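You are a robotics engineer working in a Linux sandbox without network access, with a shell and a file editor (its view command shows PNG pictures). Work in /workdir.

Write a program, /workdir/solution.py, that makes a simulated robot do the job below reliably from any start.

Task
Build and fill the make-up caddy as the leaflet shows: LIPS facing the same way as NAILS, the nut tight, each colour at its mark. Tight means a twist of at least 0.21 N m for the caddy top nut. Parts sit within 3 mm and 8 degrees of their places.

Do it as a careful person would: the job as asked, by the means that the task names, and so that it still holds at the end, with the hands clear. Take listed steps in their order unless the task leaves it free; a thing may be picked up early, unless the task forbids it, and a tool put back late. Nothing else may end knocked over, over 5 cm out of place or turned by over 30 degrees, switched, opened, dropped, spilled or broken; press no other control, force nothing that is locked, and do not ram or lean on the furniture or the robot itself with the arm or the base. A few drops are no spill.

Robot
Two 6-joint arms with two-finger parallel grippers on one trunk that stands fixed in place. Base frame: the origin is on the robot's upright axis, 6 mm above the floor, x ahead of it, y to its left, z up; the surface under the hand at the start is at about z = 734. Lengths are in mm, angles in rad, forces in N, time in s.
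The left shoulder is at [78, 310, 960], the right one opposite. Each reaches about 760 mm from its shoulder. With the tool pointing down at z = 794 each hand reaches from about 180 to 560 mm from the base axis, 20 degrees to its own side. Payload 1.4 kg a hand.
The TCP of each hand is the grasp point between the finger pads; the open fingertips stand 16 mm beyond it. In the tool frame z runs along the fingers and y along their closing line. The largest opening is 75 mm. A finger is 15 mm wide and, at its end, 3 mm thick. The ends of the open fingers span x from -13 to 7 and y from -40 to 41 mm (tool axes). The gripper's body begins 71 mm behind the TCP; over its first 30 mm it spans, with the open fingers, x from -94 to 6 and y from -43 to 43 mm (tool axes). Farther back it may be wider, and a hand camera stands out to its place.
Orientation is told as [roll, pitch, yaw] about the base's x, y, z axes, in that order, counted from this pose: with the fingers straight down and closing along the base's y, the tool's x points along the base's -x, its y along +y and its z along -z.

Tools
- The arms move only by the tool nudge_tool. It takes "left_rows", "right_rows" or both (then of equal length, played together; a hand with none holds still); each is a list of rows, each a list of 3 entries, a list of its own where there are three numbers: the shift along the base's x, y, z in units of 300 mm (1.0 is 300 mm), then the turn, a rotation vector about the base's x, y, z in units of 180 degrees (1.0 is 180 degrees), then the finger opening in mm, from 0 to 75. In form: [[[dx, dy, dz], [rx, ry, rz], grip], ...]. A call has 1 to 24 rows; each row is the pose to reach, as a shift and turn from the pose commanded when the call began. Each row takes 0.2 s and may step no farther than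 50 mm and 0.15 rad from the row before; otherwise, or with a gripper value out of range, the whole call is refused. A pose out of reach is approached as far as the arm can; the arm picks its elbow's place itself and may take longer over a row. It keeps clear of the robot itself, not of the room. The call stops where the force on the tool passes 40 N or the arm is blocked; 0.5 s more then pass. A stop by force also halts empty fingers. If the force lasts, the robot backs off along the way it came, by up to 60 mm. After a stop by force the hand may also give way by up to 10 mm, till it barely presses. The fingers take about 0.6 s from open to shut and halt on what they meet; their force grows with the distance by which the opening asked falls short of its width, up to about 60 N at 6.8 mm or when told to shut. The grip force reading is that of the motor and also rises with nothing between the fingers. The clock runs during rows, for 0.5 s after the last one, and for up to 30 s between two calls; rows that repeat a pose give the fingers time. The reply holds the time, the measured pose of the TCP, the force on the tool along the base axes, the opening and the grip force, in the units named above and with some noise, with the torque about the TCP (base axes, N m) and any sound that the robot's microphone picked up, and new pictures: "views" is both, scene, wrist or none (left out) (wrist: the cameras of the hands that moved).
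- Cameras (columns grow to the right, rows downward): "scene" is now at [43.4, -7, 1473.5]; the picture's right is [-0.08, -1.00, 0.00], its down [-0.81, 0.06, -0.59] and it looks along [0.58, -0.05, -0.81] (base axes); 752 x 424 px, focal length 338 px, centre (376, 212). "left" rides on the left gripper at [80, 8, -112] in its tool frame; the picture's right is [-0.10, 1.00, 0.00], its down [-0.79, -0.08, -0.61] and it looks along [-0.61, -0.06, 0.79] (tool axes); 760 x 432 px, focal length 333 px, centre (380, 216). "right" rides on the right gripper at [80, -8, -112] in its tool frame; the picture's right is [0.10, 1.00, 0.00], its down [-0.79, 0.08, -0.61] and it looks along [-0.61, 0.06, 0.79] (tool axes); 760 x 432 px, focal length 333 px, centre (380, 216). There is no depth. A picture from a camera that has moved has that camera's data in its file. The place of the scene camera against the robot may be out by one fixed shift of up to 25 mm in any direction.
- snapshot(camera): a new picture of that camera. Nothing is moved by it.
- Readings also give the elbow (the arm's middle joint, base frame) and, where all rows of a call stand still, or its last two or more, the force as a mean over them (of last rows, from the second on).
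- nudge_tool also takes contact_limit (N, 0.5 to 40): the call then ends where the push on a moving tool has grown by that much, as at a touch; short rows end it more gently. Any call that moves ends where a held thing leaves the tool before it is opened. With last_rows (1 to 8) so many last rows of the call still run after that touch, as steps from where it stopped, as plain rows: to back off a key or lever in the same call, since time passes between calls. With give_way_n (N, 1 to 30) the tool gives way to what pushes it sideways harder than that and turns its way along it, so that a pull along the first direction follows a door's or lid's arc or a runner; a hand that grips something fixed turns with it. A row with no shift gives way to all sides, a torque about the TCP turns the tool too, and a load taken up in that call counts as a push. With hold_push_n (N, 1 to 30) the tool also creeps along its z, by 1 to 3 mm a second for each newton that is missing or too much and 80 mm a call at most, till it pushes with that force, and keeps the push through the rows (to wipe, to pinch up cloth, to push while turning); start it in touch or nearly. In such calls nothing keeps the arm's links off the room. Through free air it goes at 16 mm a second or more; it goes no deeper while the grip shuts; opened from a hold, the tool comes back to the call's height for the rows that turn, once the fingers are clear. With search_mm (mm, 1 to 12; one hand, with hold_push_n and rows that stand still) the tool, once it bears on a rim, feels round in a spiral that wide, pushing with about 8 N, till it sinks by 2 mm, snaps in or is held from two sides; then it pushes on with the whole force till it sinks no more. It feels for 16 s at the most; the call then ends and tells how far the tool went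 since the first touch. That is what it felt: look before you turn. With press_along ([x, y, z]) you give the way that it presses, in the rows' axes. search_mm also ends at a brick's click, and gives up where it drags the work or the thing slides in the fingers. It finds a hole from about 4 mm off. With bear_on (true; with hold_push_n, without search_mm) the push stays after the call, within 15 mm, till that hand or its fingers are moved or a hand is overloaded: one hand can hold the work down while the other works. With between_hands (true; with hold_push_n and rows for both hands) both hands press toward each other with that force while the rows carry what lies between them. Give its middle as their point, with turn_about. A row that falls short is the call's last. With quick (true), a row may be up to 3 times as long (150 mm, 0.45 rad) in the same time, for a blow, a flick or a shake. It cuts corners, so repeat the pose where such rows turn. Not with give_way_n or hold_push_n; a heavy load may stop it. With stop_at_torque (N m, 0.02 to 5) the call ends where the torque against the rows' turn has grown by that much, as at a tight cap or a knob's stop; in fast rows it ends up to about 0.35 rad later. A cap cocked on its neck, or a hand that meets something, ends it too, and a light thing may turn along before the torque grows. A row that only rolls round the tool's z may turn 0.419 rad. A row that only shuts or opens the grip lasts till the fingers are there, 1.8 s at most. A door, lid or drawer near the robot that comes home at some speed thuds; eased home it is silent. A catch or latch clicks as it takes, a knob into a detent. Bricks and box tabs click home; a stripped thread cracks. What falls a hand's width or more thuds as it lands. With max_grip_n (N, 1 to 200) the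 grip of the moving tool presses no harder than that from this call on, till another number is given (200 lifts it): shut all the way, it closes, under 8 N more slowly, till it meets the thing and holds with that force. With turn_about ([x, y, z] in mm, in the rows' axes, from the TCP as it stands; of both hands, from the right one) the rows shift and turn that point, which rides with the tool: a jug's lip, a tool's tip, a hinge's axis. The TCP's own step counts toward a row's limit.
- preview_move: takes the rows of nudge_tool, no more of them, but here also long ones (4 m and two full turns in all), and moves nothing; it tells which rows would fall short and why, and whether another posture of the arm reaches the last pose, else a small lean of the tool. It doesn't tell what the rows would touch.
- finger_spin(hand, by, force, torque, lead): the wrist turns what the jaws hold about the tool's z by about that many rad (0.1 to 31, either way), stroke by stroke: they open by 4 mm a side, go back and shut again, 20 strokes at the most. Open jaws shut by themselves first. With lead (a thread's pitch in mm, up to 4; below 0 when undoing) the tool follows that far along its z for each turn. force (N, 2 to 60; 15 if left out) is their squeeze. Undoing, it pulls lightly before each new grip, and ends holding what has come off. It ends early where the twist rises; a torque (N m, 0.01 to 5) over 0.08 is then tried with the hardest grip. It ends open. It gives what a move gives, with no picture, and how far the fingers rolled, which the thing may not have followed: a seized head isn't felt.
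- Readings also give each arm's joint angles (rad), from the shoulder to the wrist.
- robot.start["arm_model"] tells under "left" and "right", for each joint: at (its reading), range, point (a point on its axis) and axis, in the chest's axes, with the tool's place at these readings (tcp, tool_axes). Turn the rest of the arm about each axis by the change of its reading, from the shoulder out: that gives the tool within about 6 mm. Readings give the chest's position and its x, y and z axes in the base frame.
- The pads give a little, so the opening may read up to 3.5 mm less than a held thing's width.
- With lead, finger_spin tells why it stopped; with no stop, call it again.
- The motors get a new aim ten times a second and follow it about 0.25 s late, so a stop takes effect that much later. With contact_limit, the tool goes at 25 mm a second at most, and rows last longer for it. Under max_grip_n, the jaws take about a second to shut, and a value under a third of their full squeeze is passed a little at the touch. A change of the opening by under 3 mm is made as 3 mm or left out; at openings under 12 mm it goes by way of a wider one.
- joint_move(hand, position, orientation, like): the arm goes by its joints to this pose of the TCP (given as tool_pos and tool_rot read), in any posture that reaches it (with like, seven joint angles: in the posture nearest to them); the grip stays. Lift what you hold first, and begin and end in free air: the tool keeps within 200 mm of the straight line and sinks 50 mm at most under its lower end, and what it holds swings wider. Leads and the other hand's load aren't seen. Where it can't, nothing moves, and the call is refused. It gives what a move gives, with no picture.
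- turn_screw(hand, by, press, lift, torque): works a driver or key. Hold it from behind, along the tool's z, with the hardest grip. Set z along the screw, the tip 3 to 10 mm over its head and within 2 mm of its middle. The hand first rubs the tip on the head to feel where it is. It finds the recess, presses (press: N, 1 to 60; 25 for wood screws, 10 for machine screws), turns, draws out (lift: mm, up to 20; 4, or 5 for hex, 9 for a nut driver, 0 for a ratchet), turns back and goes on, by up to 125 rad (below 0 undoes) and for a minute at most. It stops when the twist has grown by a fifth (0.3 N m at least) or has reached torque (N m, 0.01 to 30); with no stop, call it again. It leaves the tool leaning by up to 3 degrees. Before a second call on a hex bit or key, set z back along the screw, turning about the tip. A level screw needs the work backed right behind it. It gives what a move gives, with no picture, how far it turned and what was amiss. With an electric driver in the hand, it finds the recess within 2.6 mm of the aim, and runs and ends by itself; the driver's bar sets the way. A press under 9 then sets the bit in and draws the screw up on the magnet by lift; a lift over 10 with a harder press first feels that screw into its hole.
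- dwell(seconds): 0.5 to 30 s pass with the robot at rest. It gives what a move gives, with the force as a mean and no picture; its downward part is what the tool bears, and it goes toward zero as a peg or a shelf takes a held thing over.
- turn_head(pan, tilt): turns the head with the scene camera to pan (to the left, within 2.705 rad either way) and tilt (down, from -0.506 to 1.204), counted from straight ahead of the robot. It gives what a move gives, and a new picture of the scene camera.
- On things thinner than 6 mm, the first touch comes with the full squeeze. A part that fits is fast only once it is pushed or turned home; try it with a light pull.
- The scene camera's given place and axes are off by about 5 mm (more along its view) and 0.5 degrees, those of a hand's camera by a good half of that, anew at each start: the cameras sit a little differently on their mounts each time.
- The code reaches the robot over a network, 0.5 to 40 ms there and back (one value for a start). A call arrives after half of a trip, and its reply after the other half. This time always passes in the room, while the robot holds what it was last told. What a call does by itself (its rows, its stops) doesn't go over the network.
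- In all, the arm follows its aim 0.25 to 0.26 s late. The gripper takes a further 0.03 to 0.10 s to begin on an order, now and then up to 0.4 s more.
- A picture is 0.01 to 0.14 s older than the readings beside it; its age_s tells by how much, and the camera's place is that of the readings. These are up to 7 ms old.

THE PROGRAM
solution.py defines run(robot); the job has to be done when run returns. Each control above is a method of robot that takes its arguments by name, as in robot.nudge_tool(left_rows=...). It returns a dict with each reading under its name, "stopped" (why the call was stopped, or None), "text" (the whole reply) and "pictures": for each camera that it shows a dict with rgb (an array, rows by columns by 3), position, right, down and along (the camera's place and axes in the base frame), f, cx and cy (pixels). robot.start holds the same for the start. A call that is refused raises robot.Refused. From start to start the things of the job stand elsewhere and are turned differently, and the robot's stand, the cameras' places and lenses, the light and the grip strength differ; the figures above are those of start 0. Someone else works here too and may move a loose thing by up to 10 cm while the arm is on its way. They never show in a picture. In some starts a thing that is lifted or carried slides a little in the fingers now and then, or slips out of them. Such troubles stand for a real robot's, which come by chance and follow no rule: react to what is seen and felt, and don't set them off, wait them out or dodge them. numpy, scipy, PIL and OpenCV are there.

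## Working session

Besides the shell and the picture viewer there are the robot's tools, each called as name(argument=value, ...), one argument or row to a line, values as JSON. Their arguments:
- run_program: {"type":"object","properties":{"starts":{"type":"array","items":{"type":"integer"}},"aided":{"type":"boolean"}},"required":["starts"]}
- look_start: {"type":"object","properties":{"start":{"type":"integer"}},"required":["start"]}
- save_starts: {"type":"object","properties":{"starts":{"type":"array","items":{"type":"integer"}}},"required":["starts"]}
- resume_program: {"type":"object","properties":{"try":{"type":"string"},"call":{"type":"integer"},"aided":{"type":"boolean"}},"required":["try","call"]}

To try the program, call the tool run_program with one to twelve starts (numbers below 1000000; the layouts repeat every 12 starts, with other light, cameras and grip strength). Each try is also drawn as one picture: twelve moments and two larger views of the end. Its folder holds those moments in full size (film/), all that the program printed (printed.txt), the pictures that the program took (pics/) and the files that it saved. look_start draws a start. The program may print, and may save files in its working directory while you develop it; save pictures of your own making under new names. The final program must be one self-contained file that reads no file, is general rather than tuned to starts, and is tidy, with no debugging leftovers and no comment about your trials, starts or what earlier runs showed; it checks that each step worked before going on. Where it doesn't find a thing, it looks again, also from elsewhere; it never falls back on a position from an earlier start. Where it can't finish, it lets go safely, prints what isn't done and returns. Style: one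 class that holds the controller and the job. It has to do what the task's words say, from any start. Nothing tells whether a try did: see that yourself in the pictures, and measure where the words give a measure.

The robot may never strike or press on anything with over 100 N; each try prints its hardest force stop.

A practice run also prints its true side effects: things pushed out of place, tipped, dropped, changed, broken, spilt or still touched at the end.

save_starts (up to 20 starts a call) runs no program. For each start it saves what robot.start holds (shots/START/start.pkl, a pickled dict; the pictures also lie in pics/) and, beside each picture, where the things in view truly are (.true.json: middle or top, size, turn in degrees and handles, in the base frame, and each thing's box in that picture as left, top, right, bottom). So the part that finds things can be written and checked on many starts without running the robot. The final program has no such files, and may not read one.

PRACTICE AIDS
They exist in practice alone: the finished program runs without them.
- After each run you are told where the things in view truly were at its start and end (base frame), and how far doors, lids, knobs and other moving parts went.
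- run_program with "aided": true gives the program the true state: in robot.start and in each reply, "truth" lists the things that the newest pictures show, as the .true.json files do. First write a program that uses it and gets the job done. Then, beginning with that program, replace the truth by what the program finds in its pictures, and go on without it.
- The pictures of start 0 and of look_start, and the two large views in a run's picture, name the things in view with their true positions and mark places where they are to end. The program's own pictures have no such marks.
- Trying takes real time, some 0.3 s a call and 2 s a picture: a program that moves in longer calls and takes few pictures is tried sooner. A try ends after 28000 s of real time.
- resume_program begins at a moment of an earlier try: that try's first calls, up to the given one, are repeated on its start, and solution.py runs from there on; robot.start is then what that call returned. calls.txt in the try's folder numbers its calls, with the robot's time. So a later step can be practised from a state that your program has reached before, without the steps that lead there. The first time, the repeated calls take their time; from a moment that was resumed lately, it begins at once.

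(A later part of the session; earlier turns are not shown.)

run_program(
  starts=[36,37,38,39,40,41,42,43,44,45,46,47],
  aided=true,
)

```text
start 36: the program ran to its end; ended at 52 s after 35 calls; force stops 0; side effects: none; picture: runs/019_start36/film.png
truly, at the start (base frame, mm): caddy base middle [544.0, -30.0, 811.0], turned -16.0 degrees; caddy divider middle [478.0, 287.0, 797.0], turned -93.0 degrees; caddy divider middle [513.0, 286.0, 797.0], turned -93.0 degrees; caddy divider middle [548.0, 284.0, 797.0], turned -93.0 degrees; caddy divider middle [583.0, 283.0, 797.0], turned -93.0 degrees; teal nail varnish middle [584.0, -369.0, 792.0], turned -83.0 degrees; yellow nail varnish middle [586.0, -269.0, 792.0], turned -103.0 degrees; blue nail varnish middle [633.0, -420.0, 792.0], turned -76.0 degrees; green nail varnish middle [635.0, -320.0, 792.0], turned -96.0 degrees; caddy top tier middle [720.0, 246.0, 776.0], turned 9.0 degrees; beige square lipstick middle [510.0, -342.0, 792.0], turned -91.0 degrees; pink square lipstick middle [448.0, -406.0, 792.0], turned -91.0 degrees; orange square lipstick middle [511.0, -277.0, 792.0], turned -91.0 degrees; red square lipstick middle [450.0, -341.0, 792.0], turned -91.0 degrees; purple square lipstick middle [508.0, -407.0, 792.0], turned -91.0 degrees; brown square lipstick middle [451.0, -276.0, 792.0], turned -91.0 degrees
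truly, at the end (base frame, mm): caddy base middle [544.0, -30.0, 811.0], turned -16.0 degrees; caddy divider middle [478.0, 287.0, 797.0], turned -93.0 degrees; caddy divider middle [513.0, 286.0, 797.0], turned -93.0 degrees; caddy divider middle [548.0, 284.0, 797.0], turned -93.0 degrees; caddy divider middle [583.0, 283.0, 797.0], turned -93.0 degrees; teal nail varnish middle [584.0, -369.0, 792.0], turned -83.0 degrees; yellow nail varnish middle [586.0, -269.0, 792.0], turned -103.0 degrees; blue nail varnish middle [633.0, -420.0, 792.0], turned -76.0 degrees; green nail varnish middle [635.0, -320.0, 792.0], turned -96.0 degrees; caddy top tier middle [720.0, 246.0, 776.0], turned 9.0 degrees; beige square lipstick middle [510.0, -342.0, 792.0], turned -91.0 degrees; pink square lipstick middle [448.0, -406.0, 792.0], turned -91.0 degrees; orange square lipstick middle [511.0, -277.0, 792.0], turned -91.0 degrees; red square lipstick middle [450.0, -341.0, 792.0], turned -91.0 degrees; purple square lipstick middle [508.0, -407.0, 792.0], turned -91.0 degrees; brown square lipstick middle [451.0, -276.0, 792.0], turned -91.0 degrees
Stopped: a place is out of reach. Not done: all steps.
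The hands could not be cleared: a place is out of reach.

start 37: the program ran to its end; ended at 183 s after 109 calls; force stops 0; side effects: none; picture: runs/019_start37/film.png
truly, at the start (base frame, mm): caddy base middle [490.0, -249.0, 808.0], turned -79.0 degrees; caddy divider middle [450.0, 95.0, 794.0], turned -101.0 degrees; caddy divider middle [484.0, 88.0, 794.0], turned -101.0 degrees; caddy divider middle [519.0, 81.0, 794.0], turned -101.0 degrees; caddy divider middle [553.0, 75.0, 794.0], turned -101.0 degrees; teal nail varnish middle [446.0, -558.0, 788.0], turned -100.0 degrees; yellow nail varnish middle [478.0, -463.0, 788.0], turned -120.0 degrees; blue nail varnish middle [478.0, -621.0, 788.0], turned -93.0 degrees; green nail varnish middle [510.0, -527.0, 788.0], turned -113.0 degrees; caddy top tier middle [667.0, 134.0, 772.0], turned 110.0 degrees; beige square lipstick middle [383.0, -511.0, 788.0], turned -108.0 degrees; pink square lipstick middle [306.0, -553.0, 788.0], turned -108.0 degrees; orange square lipstick middle [404.0, -449.0, 788.0], turned -108.0 degrees; red square lipstick middle [326.0, -492.0, 788.0], turned -108.0 degrees; purple square lipstick middle [363.0, -572.0, 788.0], turned -108.0 degrees; brown square lipstick middle [347.0, -430.0, 788.0], turned -108.0 degrees
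truly, at the end (base frame, mm): caddy base middle [344.0, -182.0, 815.0], turned -78.0 degrees; caddy divider middle [450.0, 95.0, 794.0], turned -101.0 degrees; caddy divider middle [484.0, 88.0, 794.0], turned -101.0 degrees; caddy divider middle [519.0, 81.0, 794.0], turned -101.0 degrees; caddy divider middle [553.0, 75.0, 794.0], turned -101.0 degrees; teal nail varnish middle [446.0, -558.0, 788.0], turned -100.0 degrees; yellow nail varnish middle [478.0, -463.0, 788.0], turned -120.0 degrees; blue nail varnish middle [478.0, -621.0, 788.0], turned -93.0 degrees; green nail varnish middle [510.0, -527.0, 788.0], turned -113.0 degrees; caddy top tier middle [667.0, 134.0, 772.0], turned 110.0 degrees; beige square lipstick middle [383.0, -511.0, 788.0], turned -108.0 degrees; pink square lipstick middle [306.0, -553.0, 788.0], turned -108.0 degrees; orange square lipstick middle [404.0, -449.0, 788.0], turned -108.0 degrees; red square lipstick middle [326.0, -492.0, 788.0], turned -108.0 degrees; purple square lipstick middle [363.0, -572.0, 788.0], turned -108.0 degrees; brown square lipstick middle [347.0, -430.0, 788.0], turned -108.0 degrees
Stopped: the base was not found again. Not done: divider, divider, divider, divider, green varnish, blue varnish, yellow varnish, teal varnish, tier, nut, brown lipstick, purple lipstick, red lipstick, orange lipstick, pink lipstick, beige lipstick.

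start 38: the program ran to its end; ended at 37 s after 25 calls; force stops 0; side effects: none; picture: runs/019_start38/film.png
truly, at the start (base frame, mm): caddy base middle [492.0, 21.0, 811.0], turned -158.0 degrees; caddy divider middle [388.0, 367.0, 798.0], turned -84.0 degrees; caddy divider middle [423.0, 370.0, 798.0], turned -84.0 degrees; caddy divider middle [458.0, 374.0, 798.0], turned -84.0 degrees; caddy divider middle [493.0, 378.0, 798.0], turned -84.0 degrees; teal nail varnish middle [634.0, -260.0, 792.0], turned -76.0 degrees; yellow nail varnish middle [624.0, -161.0, 792.0], turned -96.0 degrees; blue nail varnish middle [688.0, -305.0, 792.0], turned -69.0 degrees; green nail varnish middle [678.0, -205.0, 792.0], turned -89.0 degrees; caddy top tier middle [580.0, 343.0, 776.0], turned -99.0 degrees; beige square lipstick middle [557.0, -242.0, 792.0], turned -84.0 degrees; pink square lipstick middle [503.0, -313.0, 792.0], turned -84.0 degrees; orange square lipstick middle [550.0, -178.0, 792.0], turned -84.0 degrees; red square lipstick middle [497.0, -248.0, 792.0], turned -84.0 degrees; purple square lipstick middle [563.0, -307.0, 792.0], turned -84.0 degrees; brown square lipstick middle [490.0, -184.0, 792.0], turned -84.0 degrees
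truly, at the end (base frame, mm): caddy base middle [492.0, 21.0, 811.0], turned -158.0 degrees; caddy divider middle [388.0, 367.0, 798.0], turned -84.0 degrees; caddy divider middle [423.0, 370.0, 798.0], turned -84.0 degrees; caddy divider middle [458.0, 374.0, 798.0], turned -84.0 degrees; caddy divider middle [493.0, 378.0, 798.0], turned -84.0 degrees; teal nail varnish middle [634.0, -260.0, 792.0], turned -76.0 degrees; yellow nail varnish middle [624.0, -161.0, 792.0], turned -96.0 degrees; blue nail varnish middle [688.0, -305.0, 792.0], turned -69.0 degrees; green nail varnish middle [678.0, -205.0, 792.0], turned -89.0 degrees; caddy top tier middle [580.0, 343.0, 776.0], turned -99.0 degrees; beige square lipstick middle [557.0, -242.0, 792.0], turned -84.0 degrees; pink square lipstick middle [503.0, -313.0, 792.0], turned -84.0 degrees; orange square lipstick middle [550.0, -178.0, 792.0], turned -84.0 degrees; red square lipstick middle [497.0, -248.0, 792.0], turned -84.0 degrees; purple square lipstick middle [563.0, -307.0, 792.0], turned -84.0 degrees; brown square lipstick middle [490.0, -184.0, 792.0], turned -84.0 degrees
Stopped: a place is out of reach. Not done: all steps.
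The hands could not be cleared: a place is out of reach.

start 39: the program ran to its end; ended at 53 s after 35 calls; force stops 0; side effects: none; picture: runs/019_start39/film.png
truly, at the start (base frame, mm): caddy base middle [494.0, -63.0, 798.0], turned -97.0 degrees; caddy divider middle [480.0, 280.0, 784.0], turned -93.0 degrees; caddy divider middle [515.0, 278.0, 784.0], turned -93.0 degrees; caddy divider middle [550.0, 276.0, 784.0], turned -93.0 degrees; caddy divider middle [585.0, 275.0, 784.0], turned -93.0 degrees; teal nail varnish middle [555.0, -355.0, 779.0], turned -82.0 degrees; yellow nail varnish middle [555.0, -255.0, 779.0], turned -102.0 degrees; blue nail varnish middle [605.0, -405.0, 779.0], turned -75.0 degrees; green nail varnish middle [605.0, -305.0, 779.0], turned -95.0 degrees; caddy top tier middle [683.0, 308.0, 763.0], turned -43.0 degrees; beige square lipstick middle [480.0, -329.0, 779.0], turned -90.0 degrees; pink square lipstick middle [420.0, -394.0, 779.0], turned -90.0 degrees; orange square lipstick middle [480.0, -264.0, 779.0], turned -90.0 degrees; red square lipstick middle [420.0, -329.0, 779.0], turned -90.0 degrees; purple square lipstick middle [480.0, -394.0, 779.0], turned -90.0 degrees; brown square lipstick middle [420.0, -264.0, 779.0], turned -90.0 degrees
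truly, at the end (base frame, mm): caddy base middle [494.0, -63.0, 798.0], turned -97.0 degrees; caddy divider middle [480.0, 280.0, 784.0], turned -93.0 degrees; caddy divider middle [515.0, 278.0, 784.0], turned -93.0 degrees; caddy divider middle [550.0, 276.0, 784.0], turned -93.0 degrees; caddy divider middle [585.0, 275.0, 784.0], turned -93.0 degrees; teal nail varnish middle [555.0, -355.0, 779.0], turned -82.0 degrees; yellow nail varnish middle [555.0, -255.0, 779.0], turned -102.0 degrees; blue nail varnish middle [605.0, -405.0, 779.0], turned -75.0 degrees; green nail varnish middle [605.0, -305.0, 779.0], turned -95.0 degrees; caddy top tier middle [683.0, 308.0, 763.0], turned -43.0 degrees; beige square lipstick middle [480.0, -329.0, 779.0], turned -90.0 degrees; pink square lipstick middle [420.0, -394.0, 779.0], turned -90.0 degrees; orange square lipstick middle [480.0, -264.0, 779.0], turned -90.0 degrees; red square lipstick middle [420.0, -329.0, 779.0], turned -90.0 degrees; purple square lipstick middle [480.0, -394.0, 779.0], turned -90.0 degrees; brown square lipstick middle [420.0, -264.0, 779.0], turned -90.0 degrees
Stopped: a place is out of reach. Not done: all steps.
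The hands could not be cleared: a place is out of reach.

start 40: the program ran to its end; ended at 6 s after 4 calls; force stops 0; side effects: none; picture: runs/019_start40/film.png
truly, at the start (base frame, mm): caddy base middle [505.0, -37.0, 802.0], turned -107.0 degrees; caddy divider middle [406.0, 276.0, 788.0], turned -83.0 degrees; caddy divider middle [441.0, 280.0, 788.0], turned -83.0 degrees; caddy divider middle [476.0, 284.0, 788.0], turned -83.0 degrees; caddy divider middle [511.0, 288.0, 788.0], turned -83.0 degrees; teal nail varnish middle [632.0, -347.0, 783.0], turned -77.0 degrees; yellow nail varnish middle [623.0, -247.0, 783.0], turned -97.0 degrees; blue nail varnish middle [686.0, -392.0, 783.0], turned -70.0 degrees; green nail varnish middle [677.0, -293.0, 783.0], turned -90.0 degrees; caddy top tier middle [622.0, 367.0, 767.0], turned 28.0 degrees; beige square lipstick middle [555.0, -329.0, 783.0], turned -85.0 degrees; pink square lipstick middle [501.0, -399.0, 783.0], turned -85.0 degrees; orange square lipstick middle [549.0, -264.0, 783.0], turned -85.0 degrees; red square lipstick middle [495.0, -334.0, 783.0], turned -85.0 degrees; purple square lipstick middle [561.0, -394.0, 783.0], turned -85.0 degrees; brown square lipstick middle [489.0, -270.0, 783.0], turned -85.0 degrees
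truly, at the end (base frame, mm): caddy base middle [505.0, -37.0, 802.0], turned -107.0 degrees; caddy divider middle [406.0, 276.0, 788.0], turned -83.0 degrees; caddy divider middle [441.0, 280.0, 788.0], turned -83.0 degrees; caddy divider middle [476.0, 284.0, 788.0], turned -83.0 degrees; caddy divider middle [511.0, 288.0, 788.0], turned -83.0 degrees; teal nail varnish middle [632.0, -347.0, 783.0], turned -77.0 degrees; yellow nail varnish middle [623.0, -247.0, 783.0], turned -97.0 degrees; blue nail varnish middle [686.0, -392.0, 783.0], turned -70.0 degrees; green nail varnish middle [677.0, -293.0, 783.0], turned -90.0 degrees; caddy top tier middle [622.0, 367.0, 767.0], turned 28.0 degrees; beige square lipstick middle [555.0, -329.0, 783.0], turned -85.0 degrees; pink square lipstick middle [501.0, -399.0, 783.0], turned -85.0 degrees; orange square lipstick middle [549.0, -264.0, 783.0], turned -85.0 degrees; red square lipstick middle [495.0, -334.0, 783.0], turned -85.0 degrees; purple square lipstick middle [561.0, -394.0, 783.0], turned -85.0 degrees; brown square lipstick middle [489.0, -270.0, 783.0], turned -85.0 degrees
Stopped: a place is out of reach. Not done: all steps.
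The hands could not be cleared: a place is out of reach.

start 41: the program ran to its end; ended at 40 s after 27 calls; force stops 0; side effects: none; picture: runs/019_start41/film.png
truly, at the start (base frame, mm): caddy base middle [476.0, 43.0, 807.0], turned 135.0 degrees; caddy divider middle [434.0, 359.0, 793.0], turned -88.0 degrees; caddy divider middle [469.0, 360.0, 793.0], turned -88.0 degrees; caddy divider middle [504.0, 362.0, 793.0], turned -88.0 degrees; caddy divider middle [539.0, 363.0, 793.0], turned -88.0 degrees; teal nail varnish middle [608.0, -267.0, 788.0], turned -79.0 degrees; yellow nail varnish middle [603.0, -167.0, 788.0], turned -99.0 degrees; blue nail varnish middle [660.0, -315.0, 788.0], turned -72.0 degrees; green nail varnish middle [655.0, -215.0, 788.0], turned -92.0 degrees; caddy top tier middle [628.0, 403.0, 772.0], turned 57.0 degrees; beige square lipstick middle [532.0, -246.0, 788.0], turned -87.0 degrees; pink square lipstick middle [475.0, -314.0, 788.0], turned -87.0 degrees; orange square lipstick middle [528.0, -181.0, 788.0], turned -87.0 degrees; red square lipstick middle [472.0, -249.0, 788.0], turned -87.0 degrees; purple square lipstick middle [535.0, -311.0, 788.0], turned -87.0 degrees; brown square lipstick middle [469.0, -184.0, 788.0], turned -87.0 degrees
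truly, at the end (base frame, mm): caddy base middle [476.0, 43.0, 807.0], turned 135.0 degrees; caddy divider middle [434.0, 359.0, 793.0], turned -88.0 degrees; caddy divider middle [469.0, 360.0, 793.0], turned -88.0 degrees; caddy divider middle [504.0, 362.0, 793.0], turned -88.0 degrees; caddy divider middle [539.0, 363.0, 793.0], turned -88.0 degrees; teal nail varnish middle [608.0, -267.0, 788.0], turned -79.0 degrees; yellow nail varnish middle [603.0, -167.0, 788.0], turned -99.0 degrees; blue nail varnish middle [660.0, -315.0, 788.0], turned -72.0 degrees; green nail varnish middle [655.0, -215.0, 788.0], turned -92.0 degrees; caddy top tier middle [628.0, 403.0, 772.0], turned 57.0 degrees; beige square lipstick middle [532.0, -246.0, 788.0], turned -87.0 degrees; pink square lipstick middle [475.0, -314.0, 788.0], turned -87.0 degrees; orange square lipstick middle [528.0, -181.0, 788.0], turned -87.0 degrees; red square lipstick middle [472.0, -249.0, 788.0], turned -87.0 degrees; purple square lipstick middle [535.0, -311.0, 788.0], turned -87.0 degrees; brown square lipstick middle [469.0, -184.0, 788.0], turned -87.0 degrees
Stopped: a place is out of reach. Not done: all steps.
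The hands could not be cleared: a place is out of reach.

start 42: the program ran to its end; ended at 6 s after 4 calls; force stops 0; side effects: none; picture: runs/019_start42/film.png
truly, at the start (base frame, mm): caddy base middle [544.0, -52.0, 810.0], turned -106.0 degrees; caddy divider middle [465.0, 296.0, 797.0], turned -93.0 degrees; caddy divider middle [500.0, 295.0, 797.0], turned -93.0 degrees; caddy divider middle [535.0, 293.0, 797.0], turned -93.0 degrees; caddy divider middle [570.0, 291.0, 797.0], turned -93.0 degrees; teal nail varnish middle [572.0, -353.0, 791.0], turned -78.0 degrees; yellow nail varnish middle [565.0, -253.0, 791.0], turned -98.0 degrees; blue nail varnish middle [625.0, -399.0, 791.0], turned -71.0 degrees; green nail varnish middle [618.0, -299.0, 791.0], turned -91.0 degrees; caddy top tier middle [684.0, 343.0, 775.0], turned -120.0 degrees; beige square lipstick middle [495.0, -333.0, 791.0], turned -86.0 degrees; pink square lipstick middle [440.0, -402.0, 791.0], turned -86.0 degrees; orange square lipstick middle [491.0, -268.0, 791.0], turned -86.0 degrees; red square lipstick middle [435.0, -337.0, 791.0], turned -86.0 degrees; purple square lipstick middle [500.0, -398.0, 791.0], turned -86.0 degrees; brown square lipstick middle [431.0, -272.0, 791.0], turned -86.0 degrees
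truly, at the end (base frame, mm): caddy base middle [544.0, -52.0, 810.0], turned -106.0 degrees; caddy divider middle [465.0, 296.0, 797.0], turned -93.0 degrees; caddy divider middle [500.0, 295.0, 797.0], turned -93.0 degrees; caddy divider middle [535.0, 293.0, 797.0], turned -93.0 degrees; caddy divider middle [570.0, 291.0, 797.0], turned -93.0 degrees; teal nail varnish middle [572.0, -353.0, 791.0], turned -78.0 degrees; yellow nail varnish middle [565.0, -253.0, 791.0], turned -98.0 degrees; blue nail varnish middle [625.0, -399.0, 791.0], turned -71.0 degrees; green nail varnish middle [618.0, -299.0, 791.0], turned -91.0 degrees; caddy top tier middle [684.0, 343.0, 775.0], turned -120.0 degrees; beige square lipstick middle [495.0, -333.0, 791.0], turned -86.0 degrees; pink square lipstick middle [440.0, -402.0, 791.0], turned -86.0 degrees; orange square lipstick middle [491.0, -268.0, 791.0], turned -86.0 degrees; red square lipstick middle [435.0, -337.0, 791.0], turned -86.0 degrees; purple square lipstick middle [500.0, -398.0, 791.0], turned -86.0 degrees; brown square lipstick middle [431.0, -272.0, 791.0], turned -86.0 degrees
Stopped: a place is out of reach. Not done: all steps.
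The hands could not be cleared: a place is out of reach.

start 43: the program ran to its end; ended at 37 s after 25 calls; force stops 0; side effects: none; picture: runs/019_start43/film.png
truly, at the start (base frame, mm): caddy base middle [539.0, -39.0, 796.0], turned 28.0 degrees; caddy divider middle [387.0, 303.0, 782.0], turned -83.0 degrees; caddy divider middle [422.0, 307.0, 782.0], turned -83.0 degrees; caddy divider middle [457.0, 311.0, 782.0], turned -83.0 degrees; caddy divider middle [491.0, 316.0, 782.0], turned -83.0 degrees; teal nail varnish middle [598.0, -332.0, 777.0], turned -74.0 degrees; yellow nail varnish middle [584.0, -233.0, 777.0], turned -94.0 degrees; blue nail varnish middle [654.0, -375.0, 777.0], turned -67.0 degrees; green nail varnish middle [640.0, -276.0, 777.0], turned -87.0 degrees; caddy top tier middle [582.0, 344.0, 761.0], turned -146.0 degrees; beige square lipstick middle [520.0, -318.0, 777.0], turned -82.0 degrees; pink square lipstick middle [469.0, -390.0, 777.0], turned -82.0 degrees; orange square lipstick middle [511.0, -253.0, 777.0], turned -82.0 degrees; red square lipstick middle [461.0, -326.0, 777.0], turned -82.0 degrees; purple square lipstick middle [529.0, -382.0, 777.0], turned -82.0 degrees; brown square lipstick middle [452.0, -261.0, 777.0], turned -82.0 degrees
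truly, at the end (base frame, mm): caddy base middle [539.0, -39.0, 796.0], turned 28.0 degrees; caddy divider middle [387.0, 303.0, 782.0], turned -83.0 degrees; caddy divider middle [422.0, 307.0, 782.0], turned -83.0 degrees; caddy divider middle [457.0, 311.0, 782.0], turned -83.0 degrees; caddy divider middle [491.0, 316.0, 782.0], turned -83.0 degrees; teal nail varnish middle [598.0, -332.0, 777.0], turned -74.0 degrees; yellow nail varnish middle [584.0, -233.0, 777.0], turned -94.0 degrees; blue nail varnish middle [654.0, -375.0, 777.0], turned -67.0 degrees; green nail varnish middle [640.0, -276.0, 777.0], turned -87.0 degrees; caddy top tier middle [582.0, 344.0, 761.0], turned -146.0 degrees; beige square lipstick middle [520.0, -318.0, 777.0], turned -82.0 degrees; pink square lipstick middle [469.0, -390.0, 777.0], turned -82.0 degrees; orange square lipstick middle [511.0, -253.0, 777.0], turned -82.0 degrees; red square lipstick middle [461.0, -326.0, 777.0], turned -82.0 degrees; purple square lipstick middle [529.0, -382.0, 777.0], turned -82.0 degrees; brown square lipstick middle [452.0, -261.0, 777.0], turned -82.0 degrees
Stopped: a place is out of reach. Not done: all steps.
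The hands could not be cleared: a place is out of reach.

start 44: the program ran to its end; ended at 38 s after 25 calls; force stops 0; side effects: none; picture: runs/019_start44/film.png
truly, at the start (base frame, mm): caddy base middle [484.0, -96.0, 799.0], turned 124.0 degrees; caddy divider middle [442.0, 240.0, 785.0], turned -88.0 degrees; caddy divider middle [477.0, 241.0, 785.0], turned -88.0 degrees; caddy divider middle [512.0, 243.0, 785.0], turned -88.0 degrees; caddy divider middle [547.0, 244.0, 785.0], turned -88.0 degrees; teal nail varnish middle [605.0, -402.0, 780.0], turned -83.0 degrees; yellow nail varnish middle [607.0, -302.0, 780.0], turned -103.0 degrees; blue nail varnish middle [654.0, -453.0, 780.0], turned -76.0 degrees; green nail varnish middle [656.0, -353.0, 780.0], turned -96.0 degrees; caddy top tier middle [692.0, 198.0, 763.0], turned -179.0 degrees; beige square lipstick middle [531.0, -376.0, 780.0], turned -91.0 degrees; pink square lipstick middle [469.0, -439.0, 780.0], turned -91.0 degrees; orange square lipstick middle [532.0, -311.0, 780.0], turned -91.0 degrees; red square lipstick middle [471.0, -374.0, 780.0], turned -91.0 degrees; purple square lipstick middle [529.0, -441.0, 780.0], turned -91.0 degrees; brown square lipstick middle [472.0, -309.0, 780.0], turned -91.0 degrees
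truly, at the end (base frame, mm): caddy base middle [484.0, -96.0, 799.0], turned 124.0 degrees; caddy divider middle [442.0, 240.0, 785.0], turned -88.0 degrees; caddy divider middle [477.0, 241.0, 785.0], turned -88.0 degrees; caddy divider middle [512.0, 243.0, 785.0], turned -88.0 degrees; caddy divider middle [547.0, 244.0, 785.0], turned -88.0 degrees; teal nail varnish middle [605.0, -402.0, 780.0], turned -83.0 degrees; yellow nail varnish middle [607.0, -302.0, 780.0], turned -103.0 degrees; blue nail varnish middle [654.0, -453.0, 780.0], turned -76.0 degrees; green nail varnish middle [656.0, -353.0, 780.0], turned -96.0 degrees; caddy top tier middle [692.0, 198.0, 763.0], turned -179.0 degrees; beige square lipstick middle [531.0, -376.0, 780.0], turned -91.0 degrees; pink square lipstick middle [469.0, -439.0, 780.0], turned -91.0 degrees; orange square lipstick middle [532.0, -311.0, 780.0], turned -91.0 degrees; red square lipstick middle [471.0, -374.0, 780.0], turned -91.0 degrees; purple square lipstick middle [529.0, -441.0, 780.0], turned -91.0 degrees; brown square lipstick middle [472.0, -309.0, 780.0], turned -91.0 degrees
Stopped: a place is out of reach. Not done: all steps.
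The hands could not be cleared: a place is out of reach.

start 45: the program ran to its end; ended at 37 s after 25 calls; force stops 0; side effects: none; picture: runs/019_start45/film.png
truly, at the start (base frame, mm): caddy base middle [494.0, -59.0, 793.0], turned 109.0 degrees; caddy divider middle [343.0, 286.0, 780.0], turned -69.0 degrees; caddy divider middle [376.0, 299.0, 780.0], turned -69.0 degrees; caddy divider middle [409.0, 311.0, 780.0], turned -69.0 degrees; caddy divider middle [441.0, 324.0, 780.0], turned -69.0 degrees; teal nail varnish middle [643.0, -309.0, 774.0], turned -70.0 degrees; yellow nail varnish middle [623.0, -211.0, 774.0], turned -90.0 degrees; blue nail varnish middle [702.0, -347.0, 774.0], turned -63.0 degrees; green nail varnish middle [682.0, -249.0, 774.0], turned -83.0 degrees; caddy top tier middle [574.0, 205.0, 757.0], turned 14.0 degrees; beige square lipstick middle [565.0, -300.0, 774.0], turned -78.0 degrees; pink square lipstick middle [519.0, -375.0, 774.0], turned -78.0 degrees; orange square lipstick middle [551.0, -236.0, 774.0], turned -78.0 degrees; red square lipstick middle [506.0, -312.0, 774.0], turned -78.0 degrees; purple square lipstick middle [578.0, -363.0, 774.0], turned -78.0 degrees; brown square lipstick middle [493.0, -248.0, 774.0], turned -78.0 degrees
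truly, at the end (base frame, mm): caddy base middle [494.0, -59.0, 793.0], turned 109.0 degrees; caddy divider middle [343.0, 286.0, 780.0], turned -69.0 degrees; caddy divider middle [376.0, 299.0, 780.0], turned -69.0 degrees; caddy divider middle [409.0, 311.0, 780.0], turned -69.0 degrees; caddy divider middle [441.0, 324.0, 780.0], turned -69.0 degrees; teal nail varnish middle [643.0, -309.0, 774.0], turned -70.0 degrees; yellow nail varnish middle [623.0, -211.0, 774.0], turned -90.0 degrees; blue nail varnish middle [702.0, -347.0, 774.0], turned -63.0 degrees; green nail varnish middle [682.0, -249.0, 774.0], turned -83.0 degrees; caddy top tier middle [574.0, 205.0, 757.0], turned 14.0 degrees; beige square lipstick middle [565.0, -300.0, 774.0], turned -78.0 degrees; pink square lipstick middle [519.0, -375.0, 774.0], turned -78.0 degrees; orange square lipstick middle [551.0, -236.0, 774.0], turned -78.0 degrees; red square lipstick middle [506.0, -312.0, 774.0], turned -78.0 degrees; purple square lipstick middle [578.0, -363.0, 774.0], turned -78.0 degrees; brown square lipstick middle [493.0, -248.0, 774.0], turned -78.0 degrees
Stopped: a place is out of reach. Not done: all steps.
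The hands could not be cleared: a place is out of reach.

start 46: the program ran to its end; ended at 6 s after 4 calls; force stops 0; side effects: none; picture: runs/019_start46/film.png
truly, at the start (base frame, mm): caddy base middle [521.0, -185.0, 797.0], turned -1.0 degrees; caddy divider middle [441.0, 237.0, 784.0], turned -96.0 degrees; caddy divider middle [476.0, 234.0, 784.0], turned -96.0 degrees; caddy divider middle [510.0, 230.0, 784.0], turned -96.0 degrees; caddy divider middle [545.0, 227.0, 784.0], turned -96.0 degrees; teal nail varnish middle [542.0, -456.0, 778.0], turned -87.0 degrees; yellow nail varnish middle [551.0, -357.0, 778.0], turned -107.0 degrees; blue nail varnish middle [588.0, -510.0, 778.0], turned -80.0 degrees; green nail varnish middle [596.0, -411.0, 778.0], turned -100.0 degrees; caddy top tier middle [688.0, 189.0, 761.0], turned -178.0 degrees; beige square lipstick middle [469.0, -425.0, 778.0], turned -95.0 degrees; pink square lipstick middle [404.0, -484.0, 778.0], turned -95.0 degrees; orange square lipstick middle [475.0, -360.0, 778.0], turned -95.0 degrees; red square lipstick middle [410.0, -420.0, 778.0], turned -95.0 degrees; purple square lipstick middle [464.0, -490.0, 778.0], turned -95.0 degrees; brown square lipstick middle [415.0, -355.0, 778.0], turned -95.0 degrees
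truly, at the end (base frame, mm): caddy base middle [521.0, -185.0, 797.0], turned -1.0 degrees; caddy divider middle [441.0, 237.0, 784.0], turned -96.0 degrees; caddy divider middle [476.0, 234.0, 784.0], turned -96.0 degrees; caddy divider middle [510.0, 230.0, 784.0], turned -96.0 degrees; caddy divider middle [545.0, 227.0, 784.0], turned -96.0 degrees; teal nail varnish middle [542.0, -456.0, 778.0], turned -87.0 degrees; yellow nail varnish middle [551.0, -357.0, 778.0], turned -107.0 degrees; blue nail varnish middle [588.0, -510.0, 778.0], turned -80.0 degrees; green nail varnish middle [596.0, -411.0, 778.0], turned -100.0 degrees; caddy top tier middle [688.0, 189.0, 761.0], turned -178.0 degrees; beige square lipstick middle [469.0, -425.0, 778.0], turned -95.0 degrees; pink square lipstick middle [404.0, -484.0, 778.0], turned -95.0 degrees; orange square lipstick middle [475.0, -360.0, 778.0], turned -95.0 degrees; red square lipstick middle [410.0, -420.0, 778.0], turned -95.0 degrees; purple square lipstick middle [464.0, -490.0, 778.0], turned -95.0 degrees; brown square lipstick middle [415.0, -355.0, 778.0], turned -95.0 degrees
Stopped: a place is out of reach. Not done: all steps.
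The hands could not be cleared: a place is out of reach.

start 47: the program ran to its end; ended at 37 s after 25 calls; force stops 0; side effects: none; picture: runs/019_start47/film.png
truly, at the start (base frame, mm): caddy base middle [508.0, 42.0, 804.0], turned -162.0 degrees; caddy divider middle [403.0, 356.0, 791.0], turned -85.0 degrees; caddy divider middle [438.0, 358.0, 791.0], turned -85.0 degrees; caddy divider middle [473.0, 361.0, 791.0], turned -85.0 degrees; caddy divider middle [508.0, 364.0, 791.0], turned -85.0 degrees; teal nail varnish middle [548.0, -287.0, 785.0], turned -79.0 degrees; yellow nail varnish middle [543.0, -187.0, 785.0], turned -99.0 degrees; blue nail varnish middle [600.0, -334.0, 785.0], turned -72.0 degrees; green nail varnish middle [595.0, -234.0, 785.0], turned -92.0 degrees; caddy top tier middle [603.0, 420.0, 769.0], turned 146.0 degrees; beige square lipstick middle [471.0, -266.0, 785.0], turned -87.0 degrees; pink square lipstick middle [415.0, -333.0, 785.0], turned -87.0 degrees; orange square lipstick middle [468.0, -201.0, 785.0], turned -87.0 degrees; red square lipstick middle [412.0, -269.0, 785.0], turned -87.0 degrees; purple square lipstick middle [475.0, -330.0, 785.0], turned -87.0 degrees; brown square lipstick middle [408.0, -204.0, 785.0], turned -87.0 degrees
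truly, at the end (base frame, mm): caddy base middle [508.0, 42.0, 804.0], turned -162.0 degrees; caddy divider middle [403.0, 356.0, 791.0], turned -85.0 degrees; caddy divider middle [438.0, 358.0, 791.0], turned -85.0 degrees; caddy divider middle [473.0, 361.0, 791.0], turned -85.0 degrees; caddy divider middle [508.0, 364.0, 791.0], turned -85.0 degrees; teal nail varnish middle [548.0, -287.0, 785.0], turned -79.0 degrees; yellow nail varnish middle [543.0, -187.0, 785.0], turned -99.0 degrees; blue nail varnish middle [600.0, -334.0, 785.0], turned -72.0 degrees; green nail varnish middle [595.0, -234.0, 785.0], turned -92.0 degrees; caddy top tier middle [603.0, 420.0, 769.0], turned 146.0 degrees; beige square lipstick middle [471.0, -266.0, 785.0], turned -87.0 degrees; pink square lipstick middle [415.0, -333.0, 785.0], turned -87.0 degrees; orange square lipstick middle [468.0, -201.0, 785.0], turned -87.0 degrees; red square lipstick middle [412.0, -269.0, 785.0], turned -87.0 degrees; purple square lipstick middle [475.0, -330.0, 785.0], turned -87.0 degrees; brown square lipstick middle [408.0, -204.0, 785.0], turned -87.0 degrees
Stopped: a place is out of reach. Not done: all steps.
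The hands could not be cleared: a place is out of reach.
```

```bash
cd /workdir && ls dev dev/src && wc dev/src/*.py && cat dev/b.sh dev/ed.py dev/o.sh
```

```text
dev:
arm.pkl
b.sh
ck.py
core.py
e1.py
e2.py
e3.py
e4.py
e5.py
e6.py
ed.py
exlib.py
g1.py
g10.py
g2.py
g3.py
g4.py
g5.py
g6.py
g7.py
g8.py
g9.py
gf.py
h1.py
h2.py
k1.py
kin.py
m1.py
mont.py
mounts.pkl
o.sh
ov.py
rp.py
sh.py
src
src_018
t1.py
t2.py
t3.py
t4.py
t5.pkl
t5.py
t6.py
t7.py
t8.py
t9.py
x1.py
x2.py
x3.py

dev/src:
p1.py
p2.py
p3.py
p4.py
p5.py
p6.py
p7.py
p8.py
p9.py
wrap.py
   216   1201   8344 dev/src/p1.py
   225   1816  12574 dev/src/p2.py
   271   1790  14849 dev/src/p3.py
   509   3104  27670 dev/src/p4.py
   187   1280  11195 dev/src/p5.py
   182   1116   9674 dev/src/p6.py
    76    468   4163 dev/src/p7.py
    73    451   4235 dev/src/p8.py
   137    658   6491 dev/src/p9.py
    91    767   6381 dev/src/wrap.py
  1967  12651 105576 total
#!/bin/bash
# b.sh [final]
cd /workdir; cat dev/src/p[0-9].py > dev/core.py; if [ "$1" = final ]; then cp dev/core.py solution.py; else cat dev/core.py dev/src/wrap.py $@ > solution.py; fi; python3 -m py_compile solution.py
import re
def sub(f,a,b,n=1):
    p='/workdir/dev/src/'+f+'.py';s=open(p).read();assert s.count(a)>=1,(f,'MISSING',a[:80]);assert n==0 or s.count(a)==n,(f,s.count(a),a[:80]);open(p,'w').write(s.replace(a,b))
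def fn(f,new):
    """replace the def with the same name and indent"""
    p='/workdir/dev/src/'+f+'.py';s=open(p).read();new=new.strip('\n');m=re.match(r'( *)def (\w+)\(',new);ind,name=m.groups()
    a=re.search(r'^'+ind+'def '+name+r'\(',s,re.M).start();e=re.compile(r'\n+(?= {0,%d}[^ \n])|\n*\Z'%len(ind)).search(s,a+1).start()
    open(p,'w').write(s[:a]+new+s[e:])
def rm(f,name,ind='    '):
    p='/workdir/dev/src/'+f+'.py';s=open(p).read()
    a=re.search(r'^'+ind+'def '+name+r'\(',s,re.M).start();e=re.compile(r'\n+(?= {0,%d}[^ \n])|\n*\Z'%len(ind)).search(s,a+1).end()
    open(p,'w').write(s[:a]+s[e:])
#!/bin/bash
# o.sh run pattern
grep -E "$2" /workdir/runs/$1/out.txt | sed -E 's/ t[0-9]+\]/]/; s/ +/ /g; s/\[ /[/g; s/ \]/]/g'
```

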